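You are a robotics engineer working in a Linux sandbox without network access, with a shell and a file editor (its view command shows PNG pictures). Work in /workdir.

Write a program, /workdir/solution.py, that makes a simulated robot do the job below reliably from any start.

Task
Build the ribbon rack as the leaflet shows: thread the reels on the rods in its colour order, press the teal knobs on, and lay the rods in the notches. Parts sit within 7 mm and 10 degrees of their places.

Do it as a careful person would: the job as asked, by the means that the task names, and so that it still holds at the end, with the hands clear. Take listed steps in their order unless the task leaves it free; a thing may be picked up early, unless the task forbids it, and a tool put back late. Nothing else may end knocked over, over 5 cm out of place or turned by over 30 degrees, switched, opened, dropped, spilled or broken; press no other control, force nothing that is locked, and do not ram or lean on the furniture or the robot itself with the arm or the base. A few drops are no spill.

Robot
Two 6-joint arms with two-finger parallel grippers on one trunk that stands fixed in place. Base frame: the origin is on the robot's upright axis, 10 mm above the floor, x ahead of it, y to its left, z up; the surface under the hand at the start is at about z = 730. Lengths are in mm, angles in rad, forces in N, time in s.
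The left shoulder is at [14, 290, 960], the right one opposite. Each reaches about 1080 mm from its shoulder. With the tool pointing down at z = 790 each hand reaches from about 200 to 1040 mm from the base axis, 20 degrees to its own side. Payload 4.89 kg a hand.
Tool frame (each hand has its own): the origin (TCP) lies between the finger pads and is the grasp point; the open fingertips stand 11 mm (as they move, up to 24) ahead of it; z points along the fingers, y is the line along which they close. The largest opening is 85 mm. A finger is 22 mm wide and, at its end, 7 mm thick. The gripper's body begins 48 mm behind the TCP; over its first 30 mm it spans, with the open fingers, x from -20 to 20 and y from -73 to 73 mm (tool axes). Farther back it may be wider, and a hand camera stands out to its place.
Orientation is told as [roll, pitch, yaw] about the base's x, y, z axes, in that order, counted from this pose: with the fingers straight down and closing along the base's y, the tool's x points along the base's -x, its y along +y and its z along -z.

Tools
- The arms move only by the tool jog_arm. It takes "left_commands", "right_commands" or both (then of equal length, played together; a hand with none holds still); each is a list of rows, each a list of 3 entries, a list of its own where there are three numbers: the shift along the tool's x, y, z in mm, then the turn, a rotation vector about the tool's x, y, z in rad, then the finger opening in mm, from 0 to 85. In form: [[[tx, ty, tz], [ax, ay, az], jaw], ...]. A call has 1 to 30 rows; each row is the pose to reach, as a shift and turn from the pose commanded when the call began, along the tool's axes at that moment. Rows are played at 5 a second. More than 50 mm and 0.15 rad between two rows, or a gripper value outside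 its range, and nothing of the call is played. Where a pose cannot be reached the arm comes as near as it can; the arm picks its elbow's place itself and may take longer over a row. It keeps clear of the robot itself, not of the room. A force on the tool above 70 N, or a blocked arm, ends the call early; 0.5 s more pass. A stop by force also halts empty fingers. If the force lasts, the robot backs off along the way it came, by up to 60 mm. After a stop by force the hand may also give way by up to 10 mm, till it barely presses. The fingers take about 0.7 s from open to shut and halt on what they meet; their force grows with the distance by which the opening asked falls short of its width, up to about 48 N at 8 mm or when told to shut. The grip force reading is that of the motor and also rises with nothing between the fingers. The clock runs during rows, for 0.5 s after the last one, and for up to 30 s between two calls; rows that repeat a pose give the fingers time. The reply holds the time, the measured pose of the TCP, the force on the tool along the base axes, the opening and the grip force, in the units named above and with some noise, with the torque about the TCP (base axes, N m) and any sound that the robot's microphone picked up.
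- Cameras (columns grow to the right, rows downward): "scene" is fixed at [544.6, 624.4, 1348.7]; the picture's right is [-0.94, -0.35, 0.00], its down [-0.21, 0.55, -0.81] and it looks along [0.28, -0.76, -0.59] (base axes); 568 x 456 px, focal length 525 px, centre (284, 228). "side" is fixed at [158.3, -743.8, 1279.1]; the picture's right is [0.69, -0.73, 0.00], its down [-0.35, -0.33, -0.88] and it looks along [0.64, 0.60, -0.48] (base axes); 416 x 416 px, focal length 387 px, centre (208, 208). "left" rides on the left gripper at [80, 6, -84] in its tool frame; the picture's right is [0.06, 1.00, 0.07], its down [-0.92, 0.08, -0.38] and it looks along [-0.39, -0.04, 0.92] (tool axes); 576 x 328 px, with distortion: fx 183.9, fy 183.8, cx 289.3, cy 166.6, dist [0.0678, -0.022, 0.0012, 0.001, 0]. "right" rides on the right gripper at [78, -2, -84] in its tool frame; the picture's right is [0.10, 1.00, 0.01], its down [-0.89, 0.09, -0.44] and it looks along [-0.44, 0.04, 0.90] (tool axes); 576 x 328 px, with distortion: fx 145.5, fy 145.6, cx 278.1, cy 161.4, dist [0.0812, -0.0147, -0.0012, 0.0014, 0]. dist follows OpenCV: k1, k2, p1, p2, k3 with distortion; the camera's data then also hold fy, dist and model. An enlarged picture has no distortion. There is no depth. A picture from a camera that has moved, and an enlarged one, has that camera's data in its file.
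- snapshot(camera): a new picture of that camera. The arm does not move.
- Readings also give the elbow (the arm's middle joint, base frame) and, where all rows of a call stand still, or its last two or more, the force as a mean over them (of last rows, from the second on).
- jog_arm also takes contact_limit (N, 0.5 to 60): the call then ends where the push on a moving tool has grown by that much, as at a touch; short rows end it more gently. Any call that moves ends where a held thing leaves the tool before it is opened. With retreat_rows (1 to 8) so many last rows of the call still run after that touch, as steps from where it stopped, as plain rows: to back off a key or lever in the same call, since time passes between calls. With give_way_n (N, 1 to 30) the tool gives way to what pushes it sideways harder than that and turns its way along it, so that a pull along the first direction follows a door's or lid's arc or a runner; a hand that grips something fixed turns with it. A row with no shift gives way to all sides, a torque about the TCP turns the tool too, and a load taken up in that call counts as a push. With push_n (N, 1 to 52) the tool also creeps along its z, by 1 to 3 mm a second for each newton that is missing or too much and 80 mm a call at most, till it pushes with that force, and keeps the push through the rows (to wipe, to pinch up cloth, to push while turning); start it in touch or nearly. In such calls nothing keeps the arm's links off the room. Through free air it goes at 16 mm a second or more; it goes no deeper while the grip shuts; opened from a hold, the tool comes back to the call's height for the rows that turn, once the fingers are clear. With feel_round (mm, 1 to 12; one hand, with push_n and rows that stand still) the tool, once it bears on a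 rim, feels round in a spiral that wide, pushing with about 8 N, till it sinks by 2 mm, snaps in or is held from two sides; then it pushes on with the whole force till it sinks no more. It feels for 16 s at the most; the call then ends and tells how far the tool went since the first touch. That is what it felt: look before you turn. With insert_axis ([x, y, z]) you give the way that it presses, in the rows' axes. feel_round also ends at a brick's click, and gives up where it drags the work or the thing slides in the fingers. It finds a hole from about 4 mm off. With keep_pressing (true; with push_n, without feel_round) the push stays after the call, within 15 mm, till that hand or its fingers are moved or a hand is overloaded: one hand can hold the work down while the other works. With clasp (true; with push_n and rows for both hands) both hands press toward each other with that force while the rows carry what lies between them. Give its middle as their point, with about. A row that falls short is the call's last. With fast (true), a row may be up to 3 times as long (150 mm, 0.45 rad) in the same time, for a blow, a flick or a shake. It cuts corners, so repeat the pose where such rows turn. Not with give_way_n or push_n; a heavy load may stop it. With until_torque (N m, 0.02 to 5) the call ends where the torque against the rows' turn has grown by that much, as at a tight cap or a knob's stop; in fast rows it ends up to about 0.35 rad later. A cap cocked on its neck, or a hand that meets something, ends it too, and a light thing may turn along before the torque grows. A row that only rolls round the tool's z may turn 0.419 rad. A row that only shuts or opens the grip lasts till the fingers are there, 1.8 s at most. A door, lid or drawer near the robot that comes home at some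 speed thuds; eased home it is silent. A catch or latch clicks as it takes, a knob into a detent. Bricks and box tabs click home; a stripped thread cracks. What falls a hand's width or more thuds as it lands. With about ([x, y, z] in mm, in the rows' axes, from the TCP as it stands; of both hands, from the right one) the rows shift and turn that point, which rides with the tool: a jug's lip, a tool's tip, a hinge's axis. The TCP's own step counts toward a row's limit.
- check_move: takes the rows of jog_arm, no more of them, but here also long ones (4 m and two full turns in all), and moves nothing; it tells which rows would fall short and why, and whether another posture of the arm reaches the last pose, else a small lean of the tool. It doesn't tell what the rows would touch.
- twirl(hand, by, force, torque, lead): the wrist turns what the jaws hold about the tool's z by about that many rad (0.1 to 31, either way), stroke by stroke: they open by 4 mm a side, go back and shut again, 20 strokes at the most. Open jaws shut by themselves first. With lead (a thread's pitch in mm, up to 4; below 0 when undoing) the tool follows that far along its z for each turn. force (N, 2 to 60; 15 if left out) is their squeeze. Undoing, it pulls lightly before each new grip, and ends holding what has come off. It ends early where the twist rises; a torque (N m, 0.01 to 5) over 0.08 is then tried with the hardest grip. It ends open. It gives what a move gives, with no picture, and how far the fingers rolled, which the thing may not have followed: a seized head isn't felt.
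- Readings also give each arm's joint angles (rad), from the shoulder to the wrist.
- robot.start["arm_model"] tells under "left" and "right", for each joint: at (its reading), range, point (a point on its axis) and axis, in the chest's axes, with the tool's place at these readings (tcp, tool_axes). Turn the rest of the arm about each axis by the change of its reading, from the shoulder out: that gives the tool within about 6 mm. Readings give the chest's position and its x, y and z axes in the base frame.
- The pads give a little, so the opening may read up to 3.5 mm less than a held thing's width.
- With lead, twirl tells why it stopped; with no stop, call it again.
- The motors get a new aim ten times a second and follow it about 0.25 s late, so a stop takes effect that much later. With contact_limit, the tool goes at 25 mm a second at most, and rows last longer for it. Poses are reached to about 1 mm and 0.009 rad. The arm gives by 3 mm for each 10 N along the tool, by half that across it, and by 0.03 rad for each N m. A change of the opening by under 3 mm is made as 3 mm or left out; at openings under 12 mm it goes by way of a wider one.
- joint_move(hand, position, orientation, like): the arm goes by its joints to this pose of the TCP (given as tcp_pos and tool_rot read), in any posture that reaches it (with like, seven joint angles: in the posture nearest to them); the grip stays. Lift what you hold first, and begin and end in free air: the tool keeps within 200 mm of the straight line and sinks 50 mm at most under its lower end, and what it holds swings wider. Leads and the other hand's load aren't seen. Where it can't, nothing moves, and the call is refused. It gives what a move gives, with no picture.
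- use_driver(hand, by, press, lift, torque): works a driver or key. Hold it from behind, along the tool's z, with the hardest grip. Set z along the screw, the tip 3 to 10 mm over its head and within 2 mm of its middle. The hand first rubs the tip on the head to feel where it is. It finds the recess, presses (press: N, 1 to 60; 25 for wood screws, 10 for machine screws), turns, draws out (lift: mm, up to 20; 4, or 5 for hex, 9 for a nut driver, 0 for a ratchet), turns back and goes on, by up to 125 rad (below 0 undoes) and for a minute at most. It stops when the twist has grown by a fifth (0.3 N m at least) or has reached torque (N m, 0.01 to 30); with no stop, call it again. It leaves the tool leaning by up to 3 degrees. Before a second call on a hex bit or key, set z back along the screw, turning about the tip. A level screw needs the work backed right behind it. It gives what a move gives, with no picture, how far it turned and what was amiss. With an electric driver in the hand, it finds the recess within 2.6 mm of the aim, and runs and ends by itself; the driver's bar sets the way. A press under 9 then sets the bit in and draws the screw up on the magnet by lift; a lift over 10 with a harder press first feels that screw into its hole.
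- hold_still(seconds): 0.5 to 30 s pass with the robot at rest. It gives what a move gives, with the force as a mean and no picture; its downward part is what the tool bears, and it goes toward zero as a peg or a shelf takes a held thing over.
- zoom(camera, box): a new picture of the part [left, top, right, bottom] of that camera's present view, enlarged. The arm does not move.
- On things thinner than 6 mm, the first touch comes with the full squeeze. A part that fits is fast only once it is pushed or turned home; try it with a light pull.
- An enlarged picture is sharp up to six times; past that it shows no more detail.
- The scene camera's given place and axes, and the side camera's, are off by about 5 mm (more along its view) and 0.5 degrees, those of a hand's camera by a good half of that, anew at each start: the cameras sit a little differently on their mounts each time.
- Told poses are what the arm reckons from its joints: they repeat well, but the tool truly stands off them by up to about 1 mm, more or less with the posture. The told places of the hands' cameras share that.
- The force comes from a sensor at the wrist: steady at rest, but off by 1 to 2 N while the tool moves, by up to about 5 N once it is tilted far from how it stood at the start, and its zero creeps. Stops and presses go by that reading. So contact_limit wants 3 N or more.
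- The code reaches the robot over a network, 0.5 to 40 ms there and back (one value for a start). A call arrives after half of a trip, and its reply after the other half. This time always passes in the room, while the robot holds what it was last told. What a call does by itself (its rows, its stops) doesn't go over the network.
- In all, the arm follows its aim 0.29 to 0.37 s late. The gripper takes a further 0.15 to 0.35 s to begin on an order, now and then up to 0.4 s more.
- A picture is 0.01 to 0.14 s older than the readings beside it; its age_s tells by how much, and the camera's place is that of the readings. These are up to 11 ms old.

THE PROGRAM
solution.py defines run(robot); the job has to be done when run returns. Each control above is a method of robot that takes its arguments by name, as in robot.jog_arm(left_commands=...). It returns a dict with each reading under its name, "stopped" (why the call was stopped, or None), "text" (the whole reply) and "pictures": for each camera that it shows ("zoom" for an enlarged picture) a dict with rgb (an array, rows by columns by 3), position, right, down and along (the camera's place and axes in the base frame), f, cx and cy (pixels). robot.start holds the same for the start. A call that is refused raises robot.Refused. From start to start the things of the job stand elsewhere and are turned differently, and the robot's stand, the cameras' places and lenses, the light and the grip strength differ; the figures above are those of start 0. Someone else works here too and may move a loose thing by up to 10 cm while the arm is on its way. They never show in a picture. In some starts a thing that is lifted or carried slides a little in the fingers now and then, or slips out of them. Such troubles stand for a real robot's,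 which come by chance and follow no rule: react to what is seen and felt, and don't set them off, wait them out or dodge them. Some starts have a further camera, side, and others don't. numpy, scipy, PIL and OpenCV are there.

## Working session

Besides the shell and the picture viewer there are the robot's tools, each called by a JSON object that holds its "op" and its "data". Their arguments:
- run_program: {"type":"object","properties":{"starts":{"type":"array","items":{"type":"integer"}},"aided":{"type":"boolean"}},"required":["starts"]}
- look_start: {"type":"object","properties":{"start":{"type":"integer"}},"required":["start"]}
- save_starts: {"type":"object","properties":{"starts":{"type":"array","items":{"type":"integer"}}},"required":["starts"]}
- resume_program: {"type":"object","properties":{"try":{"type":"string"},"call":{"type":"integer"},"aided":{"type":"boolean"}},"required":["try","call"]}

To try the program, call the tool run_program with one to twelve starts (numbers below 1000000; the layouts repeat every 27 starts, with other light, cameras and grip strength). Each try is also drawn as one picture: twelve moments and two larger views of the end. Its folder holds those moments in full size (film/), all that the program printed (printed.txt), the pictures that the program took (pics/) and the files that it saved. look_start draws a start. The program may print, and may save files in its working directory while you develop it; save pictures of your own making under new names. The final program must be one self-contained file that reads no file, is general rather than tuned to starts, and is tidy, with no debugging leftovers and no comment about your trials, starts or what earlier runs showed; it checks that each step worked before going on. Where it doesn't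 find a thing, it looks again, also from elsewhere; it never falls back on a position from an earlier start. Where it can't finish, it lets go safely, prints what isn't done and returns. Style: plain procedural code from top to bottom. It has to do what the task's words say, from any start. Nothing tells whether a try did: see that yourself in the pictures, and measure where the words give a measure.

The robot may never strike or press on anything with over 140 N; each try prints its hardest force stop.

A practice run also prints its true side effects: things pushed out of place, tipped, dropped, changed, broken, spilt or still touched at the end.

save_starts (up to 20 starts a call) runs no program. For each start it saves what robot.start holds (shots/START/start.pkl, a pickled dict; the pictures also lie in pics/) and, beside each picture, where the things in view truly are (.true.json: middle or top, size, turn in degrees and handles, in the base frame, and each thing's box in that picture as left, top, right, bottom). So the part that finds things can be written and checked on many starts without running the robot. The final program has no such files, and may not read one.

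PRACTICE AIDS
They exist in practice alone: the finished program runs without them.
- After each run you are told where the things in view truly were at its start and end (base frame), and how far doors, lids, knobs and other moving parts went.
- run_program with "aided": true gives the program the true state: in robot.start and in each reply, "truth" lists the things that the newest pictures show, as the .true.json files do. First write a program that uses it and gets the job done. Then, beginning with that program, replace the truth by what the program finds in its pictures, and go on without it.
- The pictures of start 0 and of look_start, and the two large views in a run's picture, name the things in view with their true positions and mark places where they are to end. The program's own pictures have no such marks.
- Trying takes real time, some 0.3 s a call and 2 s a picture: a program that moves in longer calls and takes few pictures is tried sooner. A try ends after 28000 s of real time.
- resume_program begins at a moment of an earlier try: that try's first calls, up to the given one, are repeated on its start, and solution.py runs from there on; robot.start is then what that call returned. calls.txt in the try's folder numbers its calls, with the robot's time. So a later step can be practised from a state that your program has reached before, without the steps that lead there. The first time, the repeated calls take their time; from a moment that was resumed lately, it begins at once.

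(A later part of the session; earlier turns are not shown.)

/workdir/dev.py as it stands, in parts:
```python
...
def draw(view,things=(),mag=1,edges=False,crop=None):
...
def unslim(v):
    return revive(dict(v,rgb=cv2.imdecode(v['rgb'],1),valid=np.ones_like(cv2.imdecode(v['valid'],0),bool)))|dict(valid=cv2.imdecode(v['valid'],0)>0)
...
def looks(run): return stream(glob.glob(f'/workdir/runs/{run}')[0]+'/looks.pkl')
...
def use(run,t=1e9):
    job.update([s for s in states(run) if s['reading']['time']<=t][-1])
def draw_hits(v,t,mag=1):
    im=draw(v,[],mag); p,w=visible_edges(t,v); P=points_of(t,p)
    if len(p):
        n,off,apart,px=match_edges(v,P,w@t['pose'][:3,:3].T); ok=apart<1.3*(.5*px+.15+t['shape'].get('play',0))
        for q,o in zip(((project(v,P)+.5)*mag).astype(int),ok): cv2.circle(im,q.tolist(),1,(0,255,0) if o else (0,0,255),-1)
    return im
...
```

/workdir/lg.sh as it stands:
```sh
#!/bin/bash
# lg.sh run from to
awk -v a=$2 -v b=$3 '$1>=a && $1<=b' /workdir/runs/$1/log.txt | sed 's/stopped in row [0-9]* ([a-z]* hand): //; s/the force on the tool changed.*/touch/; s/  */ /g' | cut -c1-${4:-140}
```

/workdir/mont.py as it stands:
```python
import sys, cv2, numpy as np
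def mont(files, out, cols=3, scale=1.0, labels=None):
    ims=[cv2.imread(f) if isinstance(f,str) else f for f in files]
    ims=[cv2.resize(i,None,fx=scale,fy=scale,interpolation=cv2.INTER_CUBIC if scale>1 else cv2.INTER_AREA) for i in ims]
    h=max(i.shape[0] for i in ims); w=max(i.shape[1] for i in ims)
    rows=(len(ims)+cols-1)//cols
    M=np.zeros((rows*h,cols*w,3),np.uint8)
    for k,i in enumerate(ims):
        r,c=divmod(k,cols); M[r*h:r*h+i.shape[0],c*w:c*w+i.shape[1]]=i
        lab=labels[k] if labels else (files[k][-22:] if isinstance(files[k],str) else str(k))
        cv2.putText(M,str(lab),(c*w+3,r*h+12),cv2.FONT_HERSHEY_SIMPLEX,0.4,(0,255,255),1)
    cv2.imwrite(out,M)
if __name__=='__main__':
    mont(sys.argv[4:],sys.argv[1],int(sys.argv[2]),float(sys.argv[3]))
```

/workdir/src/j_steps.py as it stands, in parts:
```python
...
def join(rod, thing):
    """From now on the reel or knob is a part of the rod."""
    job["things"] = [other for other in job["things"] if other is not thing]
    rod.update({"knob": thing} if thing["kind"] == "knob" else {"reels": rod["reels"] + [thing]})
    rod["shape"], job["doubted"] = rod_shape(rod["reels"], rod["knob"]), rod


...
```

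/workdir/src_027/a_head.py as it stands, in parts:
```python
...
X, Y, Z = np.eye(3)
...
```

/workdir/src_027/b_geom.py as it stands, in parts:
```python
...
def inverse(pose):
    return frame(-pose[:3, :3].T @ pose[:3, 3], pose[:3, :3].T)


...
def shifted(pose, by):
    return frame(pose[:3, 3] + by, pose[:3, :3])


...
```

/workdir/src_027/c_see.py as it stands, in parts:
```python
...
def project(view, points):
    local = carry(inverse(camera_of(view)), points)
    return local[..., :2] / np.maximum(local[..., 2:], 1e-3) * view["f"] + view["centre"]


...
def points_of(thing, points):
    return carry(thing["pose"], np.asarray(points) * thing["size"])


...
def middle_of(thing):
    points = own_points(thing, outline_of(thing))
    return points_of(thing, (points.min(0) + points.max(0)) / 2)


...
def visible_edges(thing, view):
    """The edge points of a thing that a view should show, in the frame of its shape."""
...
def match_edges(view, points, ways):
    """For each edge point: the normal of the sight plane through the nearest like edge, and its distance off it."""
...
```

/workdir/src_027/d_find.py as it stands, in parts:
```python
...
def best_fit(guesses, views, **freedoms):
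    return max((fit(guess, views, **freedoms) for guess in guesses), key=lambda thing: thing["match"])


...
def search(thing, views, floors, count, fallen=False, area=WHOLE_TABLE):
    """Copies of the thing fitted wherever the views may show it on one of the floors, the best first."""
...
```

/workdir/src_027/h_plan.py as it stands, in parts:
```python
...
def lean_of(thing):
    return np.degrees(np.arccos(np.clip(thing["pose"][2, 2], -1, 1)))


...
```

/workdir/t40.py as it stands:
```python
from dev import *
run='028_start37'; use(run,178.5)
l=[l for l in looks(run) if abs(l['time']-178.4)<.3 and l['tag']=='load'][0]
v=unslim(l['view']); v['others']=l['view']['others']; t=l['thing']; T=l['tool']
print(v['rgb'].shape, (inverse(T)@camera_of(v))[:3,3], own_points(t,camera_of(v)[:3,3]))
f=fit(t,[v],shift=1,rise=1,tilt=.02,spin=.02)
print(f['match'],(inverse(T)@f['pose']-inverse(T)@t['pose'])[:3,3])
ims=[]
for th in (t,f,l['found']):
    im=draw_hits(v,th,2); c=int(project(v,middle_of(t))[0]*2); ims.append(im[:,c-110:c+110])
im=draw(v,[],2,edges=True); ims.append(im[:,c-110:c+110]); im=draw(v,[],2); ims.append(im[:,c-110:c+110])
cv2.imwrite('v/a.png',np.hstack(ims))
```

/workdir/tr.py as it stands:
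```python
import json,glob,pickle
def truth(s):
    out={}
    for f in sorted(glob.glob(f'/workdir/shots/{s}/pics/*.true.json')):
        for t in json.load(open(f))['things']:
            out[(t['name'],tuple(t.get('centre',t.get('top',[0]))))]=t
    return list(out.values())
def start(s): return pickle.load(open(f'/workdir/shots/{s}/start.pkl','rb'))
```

View /workdir/v/a.png

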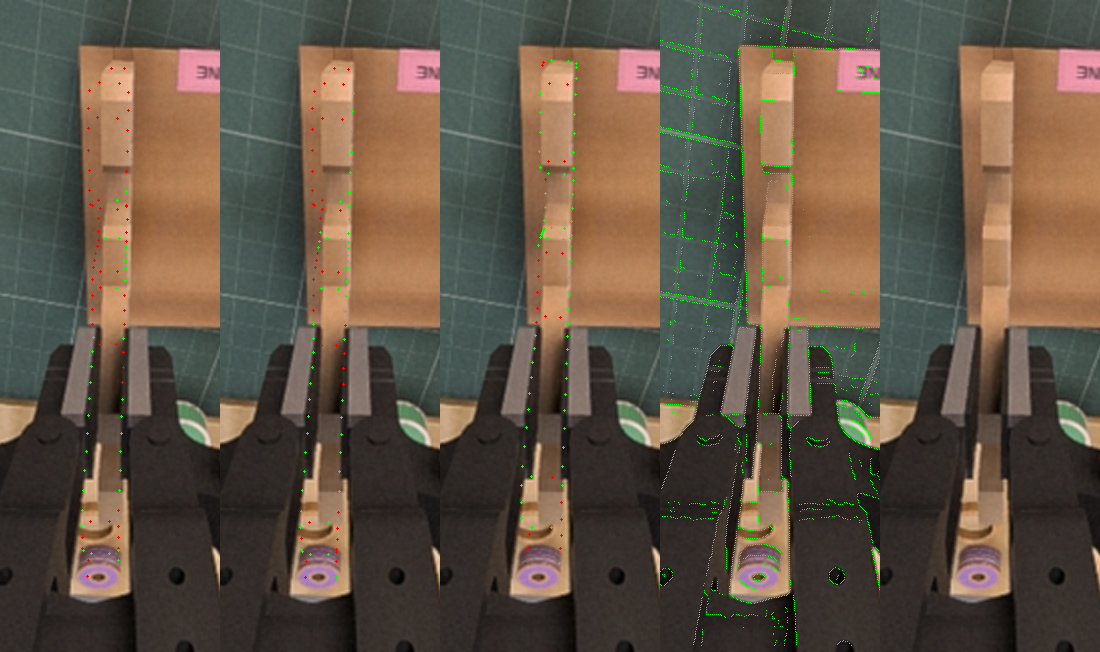

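```bash
cd /workdir && cat >> t40.py <<'E'
ims=[]
for th in (t,f):
    im=draw(v,[],4)
    p,w=visible_edges(th,v); P=points_of(th,p); n,off,apart,px=match_edges(v,P,w@th['pose'][:3,:3].T)
    for q,o in zip(((project(v,P)+.5)*4).astype(int),apart<1.3*(.5*px+.45)): cv2.circle(im,q.tolist(),2,(0,255,0) if o else (0,0,255),-1)
    c=int(project(v,middle_of(t))[0]*4); ims.append(im[80:900,c-150:c+150])
cv2.imwrite('v/a.png',np.hstack(ims))
p,w=visible_edges(t,v); P=points_of(t,p); n,off,apart,px=match_edges(v,P,w@t['pose'][:3,:3].T)
print(np.column_stack([p,project(v,P),off,apart])[:45])
print(inverse(T)@t['pose'])
E
python t40.py
```

```text
(326, 576, 3) [ 84.14   5.23 -85.67] [ -5.23 -78.14 150.31]
0.44715447154471544 [-0.14  0.18 -0.25]
[[ -4.   -68.5   51.8  292.31  45.66   1.01   1.01]
 [ -4.   -65.5   54.8  292.06  54.51   1.11   1.11]
 [ -4.   -61.88  56.3  291.83  64.56   1.12   1.12]
 [ -4.   -57.62  56.3  291.65  75.26   1.17   1.17]
 [ -4.   -53.38  56.3  291.46  85.48   1.1    1.1 ]
 [ -4.   -49.12  56.3  291.29  95.27  -0.15   0.15]
 [ -4.   -45.5   54.8  291.21 102.17   1.21   1.21]
 [ -4.   -44.    51.25 291.3  102.77  -1.18   1.18]
 [ -4.   -34.    32.8  291.6  109.03   1.19   1.19]
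 [ -4.   -30.    32.8  291.47 115.7    1.34   1.34]
 [ -4.   -28.    34.85 291.35 120.39   1.38   1.38]
 [ -4.   -28.    38.95 291.21 123.38  -0.24   0.24]
 [ -4.   -28.    43.05 291.07 126.56  -0.2    0.2 ]
 [ -4.   -28.    47.15 290.91 129.93  -0.07   0.07]
 [ -4.   -28.    51.25 290.75 133.52  -0.01   0.01]
 [ -4.   -26.5   54.8  290.55 139.53   0.2    0.2 ]
 [ -4.   -22.88  56.3  290.37 147.48   1.26   1.26]
 [ -4.   -18.62  56.3  290.24 154.81   1.21   1.21]
 [ -4.   -14.38  56.3  290.11 161.86   1.1    1.32]
 [ -4.   -10.12  56.3  289.99 168.67  -0.04   0.35]
 [ -4.    -6.95  58.05 289.83 175.65   1.3    1.3 ]
 [ -4.    -4.85  61.55 289.6  183.18   1.21   1.21]
 [ -4.    -2.75  65.05 289.37 190.99   1.32   1.32]
 [ -4.    -0.65  68.55 289.13 199.1   -0.06   0.06]
 [ -4.     1.45  72.05 288.88 207.51  -0.03   0.24]
 [ -4.     3.55  75.55 288.62 216.25   0.11   0.11]
 [ -4.     5.65  79.05 288.35 225.34   0.17   0.17]
 [ -4.     7.75  82.55 288.07 234.79   0.24   0.24]
 [ -4.     9.85  86.05 287.77 244.63   0.56   0.56]
 [ -4.    11.95  89.55 287.47 254.89   2.19   2.19]
 [ -4.    15.    91.3  287.27 263.    -1.37   1.37]
 [ -4.    19.    91.3  287.2  268.47  -1.37   1.97]
 [ -4.    23.    91.3  287.12 273.74   0.67   1.16]
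 [ -4.    26.5   89.8  287.17 274.9   -0.67   0.7 ]
 [ -4.    44.    82.15 287.4  279.55   0.57   0.57]
 [  4.   -68.5   51.8  272.67  44.87  -1.85   1.85]
 [  4.   -65.5   54.8  272.16  53.74  -1.5    1.5 ]
 [  4.   -61.88  56.3  272.03  63.83  -1.28   1.28]
 [  4.   -57.62  56.3  272.29  74.57  -1.36   1.36]
 [  4.   -53.38  56.3  272.53  84.85  -1.34   1.34]
 [  4.   -49.12  56.3  272.77  94.68  -1.29   1.29]
 [  4.   -45.5   54.8  273.26 101.62  -1.49   1.49]
 [  4.   -44.    51.25 274.02 102.24   1.81   1.81]
 [  4.   -34.    32.8  277.25 108.61   1.55   1.55]
 [  4.   -30.    32.8  277.34 115.3    1.03   1.03]]
[[-0.   -1.    0.    6.  ]
 [-1.   -0.    0.   -0.  ]
 [ 0.    0.   -1.   64.63]
 [ 0.    0.    0.    1.  ]]
```

View /workdir/v/a.png

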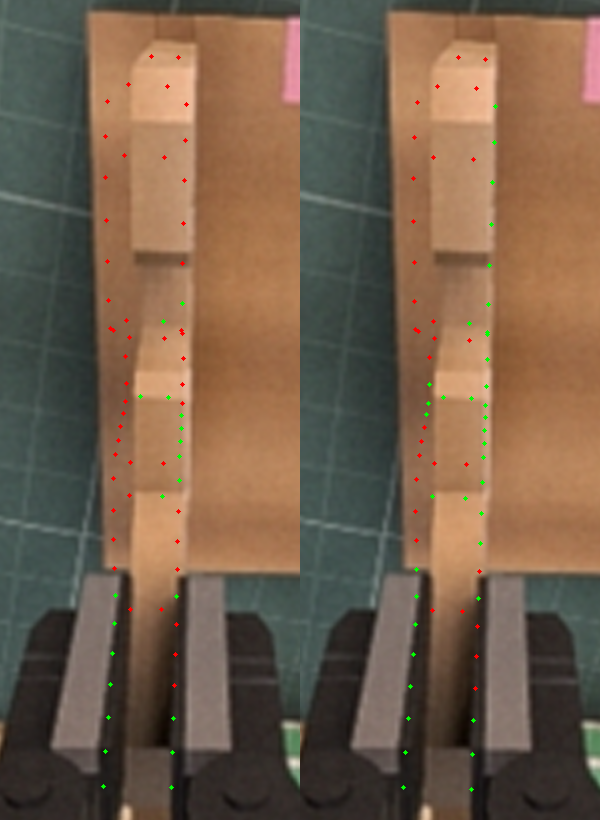

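```bash
cd /workdir; python - <<'E'
import glob,re,numpy as np
for d in sorted(glob.glob('runs/02[4-8]*')+glob.glob('runs/019*')):
    try: L=open(d+'/log.txt').read().split('\n')
    except: continue
    for a,b in zip(L,L[1:]):
        m=re.match(r'\s*([\d.]+)\s+load (.*?) ([\d.]+) \[(.*?)\] \[(.*?)\]',b)
        if m:
            s=np.array(m[4].split(),float); r=np.array(m[5].split(),float)
            if abs(s).max()>3.5 or abs(r).max()>7 or float(m[3])<0.5: print(d[5:],re.sub(r'\s+',' ',b), a.split('?')[-1] if '?' in a else '')
E
```

```text
019_start15  665.6 load twine rod 0.33 [-17.11 -1.94 -23.69] [ 0.16 -14.34 0.7 ]  0.21 0.33
019_start15  667.9 load twine rod 0.38 [-12.53 -2.12 -23.84] [ 0.45 -14.44 1.5 ]  0.18 0.38
019_start16  178.3 load second side 0.87 [0.08 0.16 4.09] [-0.02 -0.4 0.04]  0.63 0.87
019_start25  450.0 load first side 0.79 [-0.51 -0.4 6. ] [-0.07 0.39 -0.06]  0.67 0.79
019_start25  936.1 load ribbon rod 0.81 [-0.7 0.34 6.2 ] [-0.11 1.66 -0.38]  0.58 0.81
019_start25  966.5 load twine rod 0.84 [-4.45 -1.06 5.75] [0.16 0.4 0.56]  0.6 0.84
019_start6  827.4 load twine rod 0.83 [-7.77 -0.51 3.6 ] [-0.09 0.02 -0.14]  0.65 0.83
024_start15  664.9 load ribbon rod 0.86 [-1.8 -0.07 5.32] [-0.04 0.75 0.16]  0.66 0.86
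024_start15  706.4 load twine rod 0.81 [-2.95 0.58 4.53] [-0.13 0.43 -0.09]  0.69 0.81
024_start22  676.5 load ribbon rod 0.8 [-2.83 -0.39 4.55] [-0. 0.71 0.05]  0.69 0.8
024_start22  711.5 load twine rod 0.8 [ 2.73 -0.55 7.02] [ 0.03 0.31 -0.02]  0.49 0.8
024_start42  587.0 load pink twine reel 0.87 [-1. 0.06 -3.7 ] [ 0.34 -0.13 0. ]  0.43 0.87
024_start42  655.1 load pink twine reel 0.87 [ 0.29 0.5 -3.61] [-0.09 0.76 0.01]  0.39 0.87
024_start49  764.1 load twine rod 0.83 [ 2.54 -0.67 4.06] [-0.15 1.11 0.26]  0.57 0.83
024_start69  674.8 load ribbon rod 0.82 [-0.8 1.12 5.86] [ 0.01 0.79 -0.37]  0.68 0.82
024_start69  714.3 load twine rod 0.85 [-2.54 -0.09 3.86] [0.27 0.72 0.45]  0.7 0.85
025_start25  675.1 load twine rod 0.82 [-2.25 1.27 3.81] [-0.12 1.12 -0.37]  0.66 0.82
025_start27  779.5 load twine rod 0.8 [-3.9 0.44 2.18] [-0.07 0.23 -0.31]  0.7 0.8
025_start28  616.0 load ribbon rod 0.87 [-1.69 0.94 4.49] [0.07 0.54 0.01]  0.67 0.87
025_start29  146.9 load second side 0.82 [0.29 0.42 5.92] [-0.07 -1.18 -0.06]  0.69 0.82
025_start29  700.9 load ribbon rod 0.85 [-1.91 -0.07 7.22] [0.09 1.24 0.18]  0.65 0.85
025_start29  735.6 load twine rod 0.85 [-2.65 -0.02 4.1 ] [0.39 0.56 0.53]  0.68 0.85
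025_start33  257.4 load yellow ribbon reel 0.63 [-2.6 0.21 -4.38] [ 0.24 -2.89 -0.18]  0.21 0.63
025_start34  121.4 load twine rod 0.69 [-0.67 -0.35 4.08] [ 0.32 2.32 -0.28]  0.55 0.69
025_start34  646.5 load ribbon rod 0.82 [-3.15 0.27 4.36] [ 0.01 0.32 -0.12]  0.69 0.82
025_start34  691.5 load twine rod 0.84 [-4.72 2.32 7.24] [-0.25 1. -0.76]  0.48 0.84
028_start37  178.4 load first side 0.67 [-6.68 1.14 -0.6 ] [ -0.28 -13.98 0.47]  0.45 0.67
028_start37  210.3 load first side 0.65 [-15.71 1.21 4.65] [ -0.16 -14.45 0.06]  0.54 0.65
028_start37  242.7 load first side 0.76 [8.87 0.2 2.56] [ 0.52 14.83 1.38]  0.65 0.76
028_start37  275.8 load first side 0.7 [-3.37 0.84 5.23] [ 0.57 -1.14 0.45]  0.56 0.7
028_start38  690.5 load twine rod 0.85 [-2.78 0.47 5.39] [0.27 0.53 0.25]  0.69 0.85
028_start39  722.6 load twine rod 0.86 [-3.71 0.73 5.45] [0.13 0.67 0.06]  0.6 0.86
028_start44  679.8 load ribbon rod 0.86 [-4.02 0.22 7.53] [-0. 0.92 -0.06]  0.69 0.86
028_start44  718.5 load twine rod 0.86 [-3.39 0.76 4.92] [ 0.02 0.29 -0.32]  0.69 0.86
028_start46  633.6 load ribbon rod 0.8 [-1.69 0.63 4.53] [-0.11 0.78 -0.28]  0.65 0.8
028_start48  86.4 load ribbon rod 0.71 [-1.56 1.51 4.17] [-0.11 0.96 0. ]  0.47 0.71
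028_start48  143.4 load second side 0.89 [0.55 2.01 6.24] [0.3 0.26 0.15]  0.62 0.89
028_start48  273.4 load blue ribbon reel 0.36 [-0.16 0.27 0.37] [-4.91 1.19 0.06]  0.36 0.46
028_start50  776.6 load twine rod 0.87 [-3.37 0.75 5.7 ] [ 0.01 0.64 -0.21]  0.59 0.87
```

```bash
cd /workdir && ./lg.sh 028_start48 60 130 170; ./lg.sh 028_start48 186 420 170
```

```text
 74.7 place ribbon rod 0.77 [ 0.4 1.05 -0.01]
 78.5 place ribbon rod 0.7 [-0.16 0.45 -0.01]
 81.7 width 9.3 9.44 27.9 [ 0.04 -0.18 -0.34]
 86.4 slipped? 0.47 0.71
 86.4 load ribbon rod 0.71 [-1.56 1.51 4.17] [-0.11 0.96 0. ]
 92.4 stop touch
 92.4 down [ 0.55 -0.35 -4.44] [0.5, -0.1, 1.8]
 95.6 place ribbon rod 0.81 [-1.32 -0.41 -0.01]
 95.6 STEP ready_rod ('twine',) 0 call 120
 95.6 take twine rod right 0.16 [ 728.88 -122.33 747.73] 0.12 0.0
 102.6 place twine rod 0.83 [-0.01 -0.21 -0. ]
 106.4 place twine rod 0.83 [ 0.12 0.15 -0.01]
 109.6 width 9.3 9.44 27.9 [ 0.22 -0.06 0.39]
 114.5 slipped? 0.66 0.67
 114.5 load twine rod 0.66 [0.15 0.18 0.2 ] [-0.09 -0.2 0. ]
 119.7 stop touch
 119.7 down [-0.47 -0.71 1.25] [0.5, -0.1, 0.5]
 122.9 place twine rod 0.8 [ 0. -0.47 0.01]
 122.9 STEP seat_side ((-65, 0, 0),) 0 call 135
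 122.9 take second side left 0.69 [730.67 299.9 759.88] 0.22 0.0
 187.6 place base 0.94 [ 1.17 -0.04 0.09]
 187.6 place first side 0.82 [ 0.35 0.03 -0.03]
 187.6 STEP find_hidden () 0 call 174
 187.6 STEP thread_reel ('ribbon',) 0 call 174
 187.6 take blue ribbon reel left 0.58 [ 647.03 -167.19 757.2 ] 0.93 0.0
 197.0 aside? 0.25 0.29
 197.0 place blue ribbon reel 0.25 [ 0. -0.43 -0.01]
 197.0 TROUBLE the blue ribbon reel is not where it was expected
 197.0 STEP thread_reel ('ribbon',) 1 call 177
 219.2 stock []
 219.2 take blue ribbon reel left 0.56 [ 647.28 -167.15 756.81] 0.2 0.0
 229.5 aside? 0.2 0.27
 229.5 place blue ribbon reel 0.2 [-0.03 -0.29 -0.01]
 229.5 TROUBLE the blue ribbon reel is not where it was expected
 229.5 STEP thread_reel ('ribbon',) 2 call 199
 250.0 stock []
 250.0 take blue ribbon reel left 0.55 [ 647.13 -167.08 757.15] 0.38 0.0
 260.3 aside? 0.28 0.26
 260.3 place blue ribbon reel 0.28 [ 0.09 -0.42 -0. ]
 264.3 aside? 0.25 0.6
 264.3 place blue ribbon reel 0.6 [ 1.94 2.91 -0.06]
 267.6 width 45.6 47.18 19.1 [-0.84 -0.16 -0.16]
 273.4 slipped? 0.36 0.46
 273.4 load blue ribbon reel 0.36 [-0.16 0.27 0.37] [-4.91 1.19 0.06]
 273.4 place ribbon rod 0.81 [-0.92 0.53 -0.01]
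 283.7 in [0.52 0.36 0.09] [0. 0. 0.] [0.1, 0.1, 1.0]
 286.9 place blue ribbon reel 0.9 [-0.84 -0.53 -0.08]
 286.9 STEP thread_reel ('ribbon',) 0 call 234
 286.9 take red ribbon reel left 0.17 [617.21 217.8 755.87] 0.1 0.0
 289.7 place red ribbon reel 0.92 [-0.73 1.53 -0.09]
 293.4 place red ribbon reel 0.94 [ 0.23 0.54 -0.11]
 297.2 width 45.9 47.18 16.3 [ 0.11 -0.21 0.35]
 301.6 load red ribbon reel 0.79 [-0.41 1.69 0.78] [ 0.61 -0.82 0.01]
 301.6 place ribbon rod 0.92 [-0.83 -0.25 -0.01]
 301.6 core 0.76 [ 0.76 0.28 -0.01]
 313.4 in [0.49 0.78 0.63] [0. 0. 0.] [0.6, -0.3, 1.0]
 316.6 place red ribbon reel 0.88 [ 0.29 -0.97 -0.05]
 316.6 STEP thread_reel ('ribbon',) 0 call 252
 316.6 take yellow ribbon reel left 2.49 [ 468.16 -256.96 757.45] 0.26 -12.0
 316.6 TROUBLE the arm finds no free way
 316.6 STEP thread_reel ('ribbon',) 1 call 252
 335.9 stock []
 335.9 take yellow ribbon reel left 2.69 [ 468.22 -256.88 756.83] 0.85 -12.0
 341.2 TROUBLE the arm finds no free way
 341.2 STEP thread_reel ('ribbon',) 2 call 271
 357.4 stock []
 357.4 take yellow ribbon reel left 2.84 [ 468.26 -256.86 757.29] 0.63 -12.0
 362.9 TROUBLE the arm finds no free way
 362.9 STEP thread_reel ('ribbon',) 3 call 289
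 379.0 stock []
 379.0 take yellow ribbon reel left 2.97 [ 468.2 -256.79 756.72] 0.65 -24.0
 384.6 TROUBLE the arm finds no free way
 384.6 STEP thread_reel ('ribbon',) 4 call 307
 400.7 stock []
 400.7 take yellow ribbon reel left 2.68 [ 468.32 -256.89 756.77] 0.46 -12.0
 406.1 TROUBLE the arm finds no free way
 406.1 STEP withdraw () 0 call 325
```

```bash
cd /workdir && cat > t41.py <<'E'
from dev import *
run=sys.argv[1]; ims=[];labs=[]
for a in sys.argv[2:]:
    tm,_,tag=a.partition(':'); tm=float(tm); use(run,tm+.1)
    for l in [l for l in looks(run) if abs(l['time']-tm)<.3 and (tag in l['tag'] or tag in l['thing']['name'])]:
        v=unslim(l['view']); v['others']=l['view']['others']
        im=draw_hits(v,l['found'],2); im2=draw(v,[],2,edges=True)
        for i in (im,im2):
            k=420/max(i.shape); ims.append(cv2.resize(i,None,fx=k,fy=k,interpolation=cv2.INTER_AREA)); labs.append(f"{tm} {l['tag']} {l['thing']['name']} {l['found']['match']:.2f}")
mont(ims,'v/a.png',4,labels=labs)
E
python t41.py 028_start48 197 273.4:load
```

```text
(no output)
```

View /workdir/v/a.png

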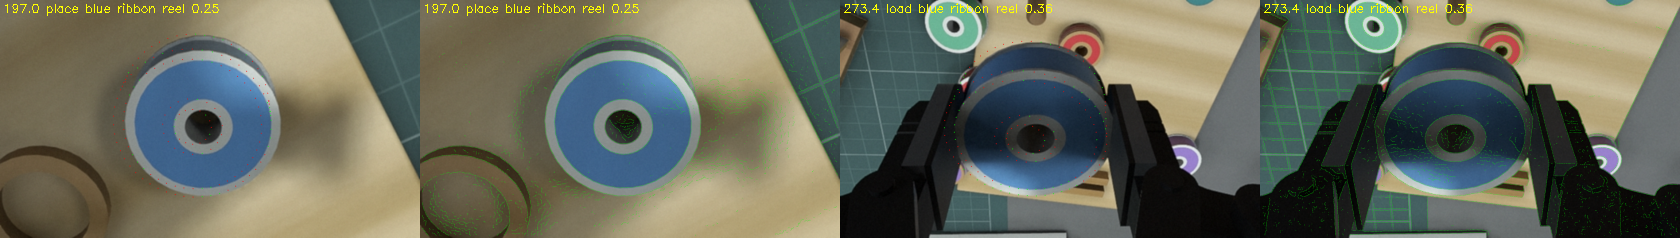

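```bash
cd /workdir && head -8 runs/028_start48/log.txt | cut -c1-250; cat > t42.py <<'E'
from dev import *
run='028_start48'
for tm,tag in ((197,'place'),(229.5,'place'),(264.3,'place'),(273.4,'load'),(289.7,'place'),(301.6,'load')):
    use(run,tm+.1)
    l=[l for l in looks(run) if abs(l['time']-tm)<.3 and tag==l['tag']][0]
    v=unslim(l['view']); v['others']=l['view']['others']; t=l['thing']
    gs=[dict(t,pose=shifted(t['pose'],np.array([x,y,z]))) for x in range(-6,7,2) for y in range(-6,7,2) for z in (0,)]
    for rise in (0.2,10):
        f=best_fit(gs,[v],shift=4,rise=rise,tilt=.05)
        print(tm,v['rgb'].shape,rise,round(f['match'],2),(f['pose']-t['pose'])[:3,3],l['tool'][:3,:3].T@(f['pose']-t['pose'])[:3,3],lean_of(f), l['tool'][:3,3])
E
python t42.py
```

```text
   0.0 STEP survey () 0 call None
  41.4 calibrated 12 46 0.1 [ 6.82 -0.65  2.97 -1.15 -8.99 -4.43  0.69 -0.74 -1.72  0.56  3.69  1.07]
  41.4 kit 943.59 739.46 0.94
  41.4 stock [('base', (0.96, [586.0, 25.0, 756.0], 0)), ('first board', (0.71, [652.0, -232.0, 749.0], 0)), ('second board', (0.68, [658.0, 314.0, 747.0], 0)), ('leaflet', (0.65, [822.0, 88.0, 748.0], 60)), ('first side', (0.85, [727.0, -229.0, 761.
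  41.4 leaflet 0.95 ribbon ('blue', 'red', 'yellow', 'purple', 'pink', 'green') 4 4
  41.4 leaflet 0.95 twine ('pink', 'yellow', 'green', 'blue', 'purple', 'red') 4 4
  41.4 STEP ready_rod ('ribbon',) 0 call 106
  41.4 take ribbon rod left 0.2 [476.55 248.34 746.76] 0.17 0.0
197 (326, 576, 3) 0.2 0.79 [ 1.27  2.31 -0.06] [0.06 2.63 0.02] 2.155984908018557 [ 647.2 -166.6  873. ]
197 (326, 576, 3) 10 0.94 [ 2.31  1.61 -2.68] [-1.2   2.59  2.64] 0.4715101006549224 [ 647.2 -166.6  873. ]
229.5 (326, 576, 3) 0.2 0.85 [ 1.37  1.91 -0.08] [-0.24  2.34  0.08] 1.5893538030429468 [ 649.3 -166.3  873.1]
229.5 (326, 576, 3) 10 0.93 [ 2.14  1.38 -2.08] [-1.16  2.27  2.08] 0.3799312030097343 [ 649.3 -166.3  873.1]
264.3 (326, 576, 3) 0.2 0.76 [ 1.39  2.74 -0.1 ] [0.18 3.07 0.1 ] 1.6496607497799307 [ 647.5 -167.1  797.5]
264.3 (326, 576, 3) 10 0.95 [ 2.46  2.07 -1.88] [-1.09  3.03  1.88] 0.446245034035866 [ 647.5 -167.1  797.5]
273.4 (326, 576, 3) 0.2 0.67 [-0.3   2.22 -0.05] [0.31 2.22 0.05] 1.3734564187094171 [488.5 271.9 976.5]
273.4 (326, 576, 3) 10 0.9 [ 1.59  2.22 -2.04] [-1.58  2.23  2.05] 1.6820103215971545 [488.5 271.9 976.5]
289.7 (326, 576, 3) 0.2 0.94 [-0.72  1.53 -0.09] [0.71 1.53 0.09] 0.7509540791647137 [616.9 217.7 871.4]
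289.7 (326, 576, 3) 10 0.94 [-0.19  1.5  -1.35] [0.19 1.5  1.36] 0.45009581410643934 [616.9 217.7 871.4]
301.6 (326, 576, 3) 0.2 0.75 [-0.21  1.71 -0.09] [0.2  1.71 0.09] 0.4522504285908262 [486.6 271.6 976.8]
301.6 (326, 576, 3) 10 0.84 [ 0.75  1.76 -1.15] [-0.75  1.75  1.16] 1.1539601916488011 [486.6 271.6 976.8]
```

```bash
cd /workdir && ./lg.sh 028_start48 123 188 170; python - <<'E'
import glob,re,numpy as np
np.set_printoptions(precision=1,suppress=True,linewidth=200)
for d in sorted(glob.glob('runs/02[4578]*')):
    L=open(d+'/log.txt').read().split('\n'); Y={'left':[],'right':[]}; hand=None; S=[]
    for b in L:
        m=re.search(r'take .* (left|right) ',b)
        if m: hand=m[1]
        if 'calibrated' in b: cal=re.sub(r'\s+',' ',b.split('calibrated')[1])
        m=re.match(r'\s*([\d.]+)\s+load (.*?) ([\d.]+) \[(.*?)\] \[(.*?)\]',b)
        if m and float(m[3])>.65:
            if 'reel' in m[2]: Y[hand].append(np.array(m[4].split(),float))
            if 'side' in m[2]: S.append(hand[0]+m[4].split()[1])
        m=re.match(r'\s*([\d.]+)\s+in \[(.*?)\]',b)
        if m and 10<float(m[2].split()[2])<17: S.append('RIM')
    print(d[5:],*[np.median(Y[h],0) if Y[h] else None for h in Y],' '.join(S),cal.split('[')[0],np.array(cal.split('[')[1][:-1].split(),float)[[0,1,2,6,7,8]])
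E
```

```text
 130.5 place second side 0.81 [-1.48 -0.04 -0.05]
 134.3 place second side 0.85 [-0.37 0.13 -0.01]
 137.8 width 7.8 7.55 27.7 [ 0.45 -0.06 0.08]
 143.4 slipped? 0.62 0.89
 143.4 load second side 0.89 [0.55 2.01 6.24] [0.3 0.26 0.15]
 143.4 place base 0.84 [-0.39 -0.05 0.05]
 149.2 in [0.27 0.57 0.35] [0. 0. 0.] [0.4, 0.2, 1.5]
 152.4 place base 0.88 [-0.29 0.78 -0.01]
 152.4 place second side 0.78 [-0.74 0.54 -0.02]
 152.4 STEP seat_side ((65, 0, 0),) 0 call 152
 152.4 take first side right 0.61 [ 726.58 -228.81 761.28] 0.42 0.0
 160.7 place first side 0.78 [ 0.26 0.27 -0.03]
 164.7 place first side 0.74 [ 0.11 -0.01 -0.05]
 167.7 width 7.8 7.55 27.1 [-0.77 -0.08 0.47]
 173.1 load first side 0.83 [-0.07 0.16 0.12] [0.08 0.06 0.03]
 173.1 place base 0.95 [-0.69 -0.27 0.11]
 176.8 stop touch
 176.8 in [-0.17 0.35 15.62] [0. 0. 0.] [0.2, 0.1, 1.5]
 184.4 stop touch
 184.4 in [ 1.5 -0.01 1.69] [1.3 0. 0. ] [0.4, 0.0, 0.8]
 187.6 place base 0.94 [ 1.17 -0.04 0.09]
 187.6 place first side 0.82 [ 0.35 0.03 -0.03]
 187.6 STEP find_hidden () 0 call 174
 187.6 STEP thread_reel ('ribbon',) 0 call 174
 187.6 take blue ribbon reel left 0.58 [ 647.03 -167.19 757.2 ] 0.93 0.0
024_start15 [-0.1 -0.2  0.4] [-0.6 -0.3  0.5] r0.01 l-0.06  13 55 0.08  [-3.  -0.2 -1.3  1.1 -2.8 -0.4]
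024_start22 [-0.1  0.6  0.1] [-0.5 -0.2  0.4] l0.36 r-0.03  12 70 0.12  [ 1.2 -1.6  5.3  0.4 -2.6 -1.4]
024_start25 None None r-0.16  15 67 0.12  [ 4.9 -2.7  0.3 -0.6  0.7  3.5]
024_start42 [ 0.1  0.1 -0.2] [-0.5  0.4 -0.9]   12 55 0.12  [-1.8 -1.4  5.8 -3.  -2.7 -4.3]
024_start49 [-0.5  0.2  0.8] [-0.5 -0.2  0.7] l0.45 r-0.16  15 63 0.08  [ 2.1 -2.3  1.1 -0.2 -2.3 -3.2]
024_start69 [-0.5 -0.   0.5] [-0.2  0.4  0.7] r0.21 l0.21  11 47 0.07  [ 0.6  0.  -1.2  1.7 -2.3 -3.8]
025_start25 [-0.3  0.2  0.4] [ 0.1 -0.5  0.3] r0.11 l0.29  16 67 0.11  [ 5.2 -2.6  0.3 -0.4  0.7  3.4]
025_start27 [-0.5  0.   0.1] [-0.6 -0.8  0.6] r-0.57 l-0.03 l-0.35 RIM  12 61 0.12  [-0.  -1.3 -4.1 -1.3  0.3  4. ]
025_start28 [-0.2  0.7  0.3] [0.  0.1 0.3] r0.1 l0.32  13 54 0.07  [ 0.7 -0.1  2.3 -2.7 -0.7  1.6]
025_start29 [-0.1  0.4  0.2] [0.1 0.2 0.1] l0.42 r-0.09 r0.08  13 71 0.11  [-0.  -1.3  8.4 -0.4 -0.8  0.4]
025_start30 [-0.1 -0.1  0.2] [-0.1 -0.1  0.3] r0.09 l-0.19  14 65 0.1  [-1.8  0.2 -2.1  1.8  0.7  2.4]
025_start31 [-0.5  0.2  0.6] [-0.6 -0.6  0.3] r-0.3 l0.07  16 78 0.11  [ 2.   1.2  5.3  1.9 -0.7 -2.2]
025_start32 [-0.8  0.4  0.4] [-0.1 -0.5  0.2] l0.07 r-0.25  14 69 0.09  [-0.6 -2.8  7.7 -0.9 -2.8  1.7]
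025_start33 [-0.7  0.   0.2] [-0.2 -0.   0.4] l0.1 r0.14  12 57 0.1  [-0.1 -1.8 -1.3 -1.1  1.   3.2]
025_start34 [-0.7 -0.4 -0.1] [-0.5  0.2  0. ] r0.17 l-0.08  15 50 0.1  [-2.4 -0.2  1.9  1.3 -2.5 -0.5]
025_start35 [-0.4  0.   1. ] [-0.6  0.2  0.4] l0.1 r0.13  12 56 0.13  [-1.6 -0.5  1.2 -3.5 -0.6  1.4]
025_start36 [-0.4  0.2  0.2] [-0.  -0.1  0.5] r0.09 l0.3  14 56 0.11  [ 0.5 -0.5  1.2  0.5 -1.7 -5.7]
025_start42 [-0.7  0.4  0.2] [-0.2  0.2  0.2] r0.05 l-0.01  13 57 0.11  [-1.5 -1.5  5.8 -3.1 -2.2 -4.2]
027_start35 [-0.6  0.1  0.8] [-0.3  0.2  0.2] l0.03 r0.18  12 53 0.13  [-1.4 -1.1  1.5 -3.4 -0.2  1.4]
027_start42 [-0.4  0.4  0.3] [-0.3  0.3  0.3] r-0.14 RIM r-0.14 l0.26  12 56 0.11  [-1.4 -1.8  5.9 -3.3 -2.5 -4.2]
028_start37 None None r0.25 l1.14 l0.2 l0.84 l0.51 l0.48  13 63 0.14  [ 2.4 -1.6 -0.8 -0.2  0.1  0.8]
028_start38 [-0.1 -0.1  0.3] [-0.7  0.2  0.4] r0.11 l-0.07  17 58 0.12  [-0.2  0.7  8.8  0.5 -0.8  4.2]
028_start39 [-0.1 -0.7  1.1] [-0.3  0.   0.3] l-0.35 r0.03  14 68 0.17  [ 0.9 -0.8 -3.9  1.   1.6  2.6]
028_start40 [-0.   0.5  0.6] [-0.3  0.4  0. ] r0.11 l0.27  16 81 0.09  [ 1.3 -0.8 -0.8 -1.6 -2.5 -2.9]
028_start41 [-0.5 -0.9 -0.1] [-0.4  0.   0.2] r0.03 l-0.27  15 58 0.11  [0.2 1.  2.7 0.5 1.8 5.2]
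028_start43 [-0.4  0.2  0.4] [-0.3  0.5  0.1] r0.23 l0.17  13 61 0.12  [-0.7 -1.4 -2.8  3.  -3.5 -4.4]
028_start44 [-0.5 -0.2  0.3] [-0.4 -0.2  0.3] r-0.16 l-0.2  14 62 0.12  [ 2.2  1.4 -2.9  0.8  1.3 -0.5]
028_start45 [-0.5  0.   0.1] [-0.3 -0.1  0.4] l-0.06 r-0.14  13 63 0.11  [ 1.1  0.4 -5.8  0.1 -0.1 -0.1]
028_start46 [-0.3 -0.5  0.3] [ 0.2 -0.1 -0.5] r0.02  16 71 0.09  [ 1.   2.2  0.8  3.1 -1.1  0.6]
028_start47 [-0.1  0.4  0.1] [-0.4 -0.6  0.2] r-0.39 RIM RIM RIM RIM RIM l0.3  16 73 0.14  [-0.1  1.9  4.2  3.5  1.1 -0.8]
028_start48 [-0.4  1.7  0.8] None l2.01 r0.16 RIM  12 46 0.1  [ 6.8 -0.7  3.   0.7 -0.7 -1.7]
028_start50 [-0.6 -0.2  0.5] [-0.7 -0.1  0.4] r-0.27 l0.02  14 47 0.1  [-1.1 -2.2 -4.7 -0.7 -2.   2.6]
```

```bash
cd /workdir && ./lg.sh 028_start45 490 660 150 | grep -v "stop touch"; ./lg.sh 028_start47 100 156 150 | grep -v "stop touch"
```

```text
 492.2 place blue twine reel 0.93 [ 0.12 -0.25 -0.05]
 496.0 place blue twine reel 0.92 [ 0.16 -0.3 -0.08]
 500.0 width 37.2 37.34 30.6 [0.01 0.25 0.61]
 504.4 ! heard: thud
 504.4 stop the held thing left the tool; the commanded pose is now th
 505.9 TROUBLE the blue twine reel slipped out of the fingers
 505.9 STEP thread_reel ('twine',) 1 call 357
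 523.2 stock [('blue twine reel', (0.95, [600.0, -50.0, 755.0], 2))]
 523.2 take twine rod left 3.6 [578.19 -20.28 747.29] 4.69 0.0
 533.6 place twine rod 0.69 [-0.35 -0.01 0.01]
 533.6 core 0.61 [-0.54 -0.38 0. ]
 537.5 place twine rod 0.67 [-0.02 -0.11 0.01]
 537.5 core 0.66 [-0.61 -0.35 0. ]
 540.9 width 9.2 9.33 51.4 [-0.15 0.09 -0.49]
 549.4 load twine rod 0.83 [-0.33 -0.7 0.35] [ 0.45 -1.34 -0. ]
 549.4 core 0.64 [-1.23 1.05 -2.71]
 554.2 down [-0.76 -0.14 -2.49] [-0.4, -0.3, 0.5]
 557.3 place twine rod 0.69 [ 1.65 -0.26 -0. ]
 557.3 core 0.49 [ 0.44 -0.06 -0. ]
 557.3 take blue twine reel left 0.56 [599.95 -50.1 754.85] 2.47 0.0
 560.4 place blue twine reel 0.94 [ 0.65 -0.64 -0.02]
 564.1 place blue twine reel 0.91 [ 0.02 0.11 -0.03]
 568.1 width 36.3 37.34 24.7 [-0.45 0.14 0.51]
 572.2 load blue twine reel 0.8 [-0.19 -0.08 1. ] [ 0.39 -0.04 -0. ]
 572.2 place twine rod 0.68 [ 0.91 -0.59 -0.01]
 572.2 core 0.63 [ 0.46 -0.27 0. ]
 578.7 in [-0.23 0.2 58.15] [0. 0. 0.] [-0.5, -0.5, 0.9]
 582.7 in [ 1.23 0.33 58.15] [1.3 0. 0. ] [-0.5, -0.8, 0.7]
 586.7 in [ 1.38 0.74 58.25] [0.65 1.13 0. ] [-0.5, -0.6, 1.0]
 590.6 in [-0.98 1.31 58.25] [-0.65 1.13 0. ] [-0.4, -0.6, 0.6]
 596.7 in [-0.87 0.13 58.25] [-1.3 0. 0. ] [-0.1, -0.5, 0.8]
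 599.5 in [-0.87 -1.07 57.85] [-0.65 -1.13 0. ] [-1.0, -0.6, 1.4]
 605.6 in [-0.08 -0.99 58.05] [ 0.65 -1.13 0. ] [-0.6, -0.5, 0.9]
 605.6 TROUBLE the blue twine reel did not go into its place
 605.6 STEP thread_reel ('twine',) 2 call 426
 625.1 stock []
 634.6 load blue twine reel 0.82 [-0.53 -0.09 -0.07] [-0.03 -0.12 -0. ]
 634.6 place twine rod 0.92 [ 1.27 0.3 -0. ]
 634.6 core 0.77 [ 0.49 -0.1 0.01]
 647.1 in [ 0.02 -0.28 -0.29] [0. 0. 0.] [-0.1, -1.0, -0.1]
 650.4 place blue twine reel 0.92 [-0.29 0.1 0. ]
 650.4 STEP thread_reel ('twine',) 0 call 457
 650.4 take purple twine reel left 0.69 [549.04 211.53 762.44] 0.96 0.0
 654.1 place purple twine reel 0.93 [ 0.01 -0.36 -0.02]
 658.0 place purple twine reel 0.93 [ 0.26 -0.21 -0.03]
 100.1 place second side 0.76 [ 0.6 0.64 -0.02]
 104.1 place second side 0.79 [-0.04 0.05 -0.06]
 107.6 width 7.7 7.71 62.7 [-0.37 0.78 -0.04]
 117.9 load second side 0.88 [ 0.58 -0.39 0.42] [-0.33 -0.17 -0.28]
 117.9 place base 0.96 [-0.62 -0.48 -0.13]
 123.8 in [ 0.52 0.85 14.08] [0. 0. 0.] [0.8, 0.1, 1.3]
 130.2 in [ 1.49 0.49 14.16] [1.3 0. 0. ] [0.2, -0.2, 1.3]
 136.7 in [ 0.87 0.59 14.28] [0.65 1.13 0. ] [0.6, 0.3, 0.8]
 139.7 in [-0.68 1.39 15.22] [-0.65 1.13 0. ] [0.5, 0.1, 1.6]
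 142.8 in [-1.78 -0.21 15.32] [-1.3 0. 0. ] [-0.1, 0.0, 1.3]
 150.2 in [-0.54 -1.54 1.53] [-0.65 -1.13 0. ] [0.2, 0.0, 2.8]
 153.4 place base 0.94 [-0.37 -0.01 -0.1 ]
 153.4 place second side 0.83 [-0.32 -0.74 -0.03]
 153.4 STEP seat_side ((65, 0, 0),) 0 call 158
 153.4 take first side left 0.87 [838.27 184.18 759.51] 0.18 0.0
```

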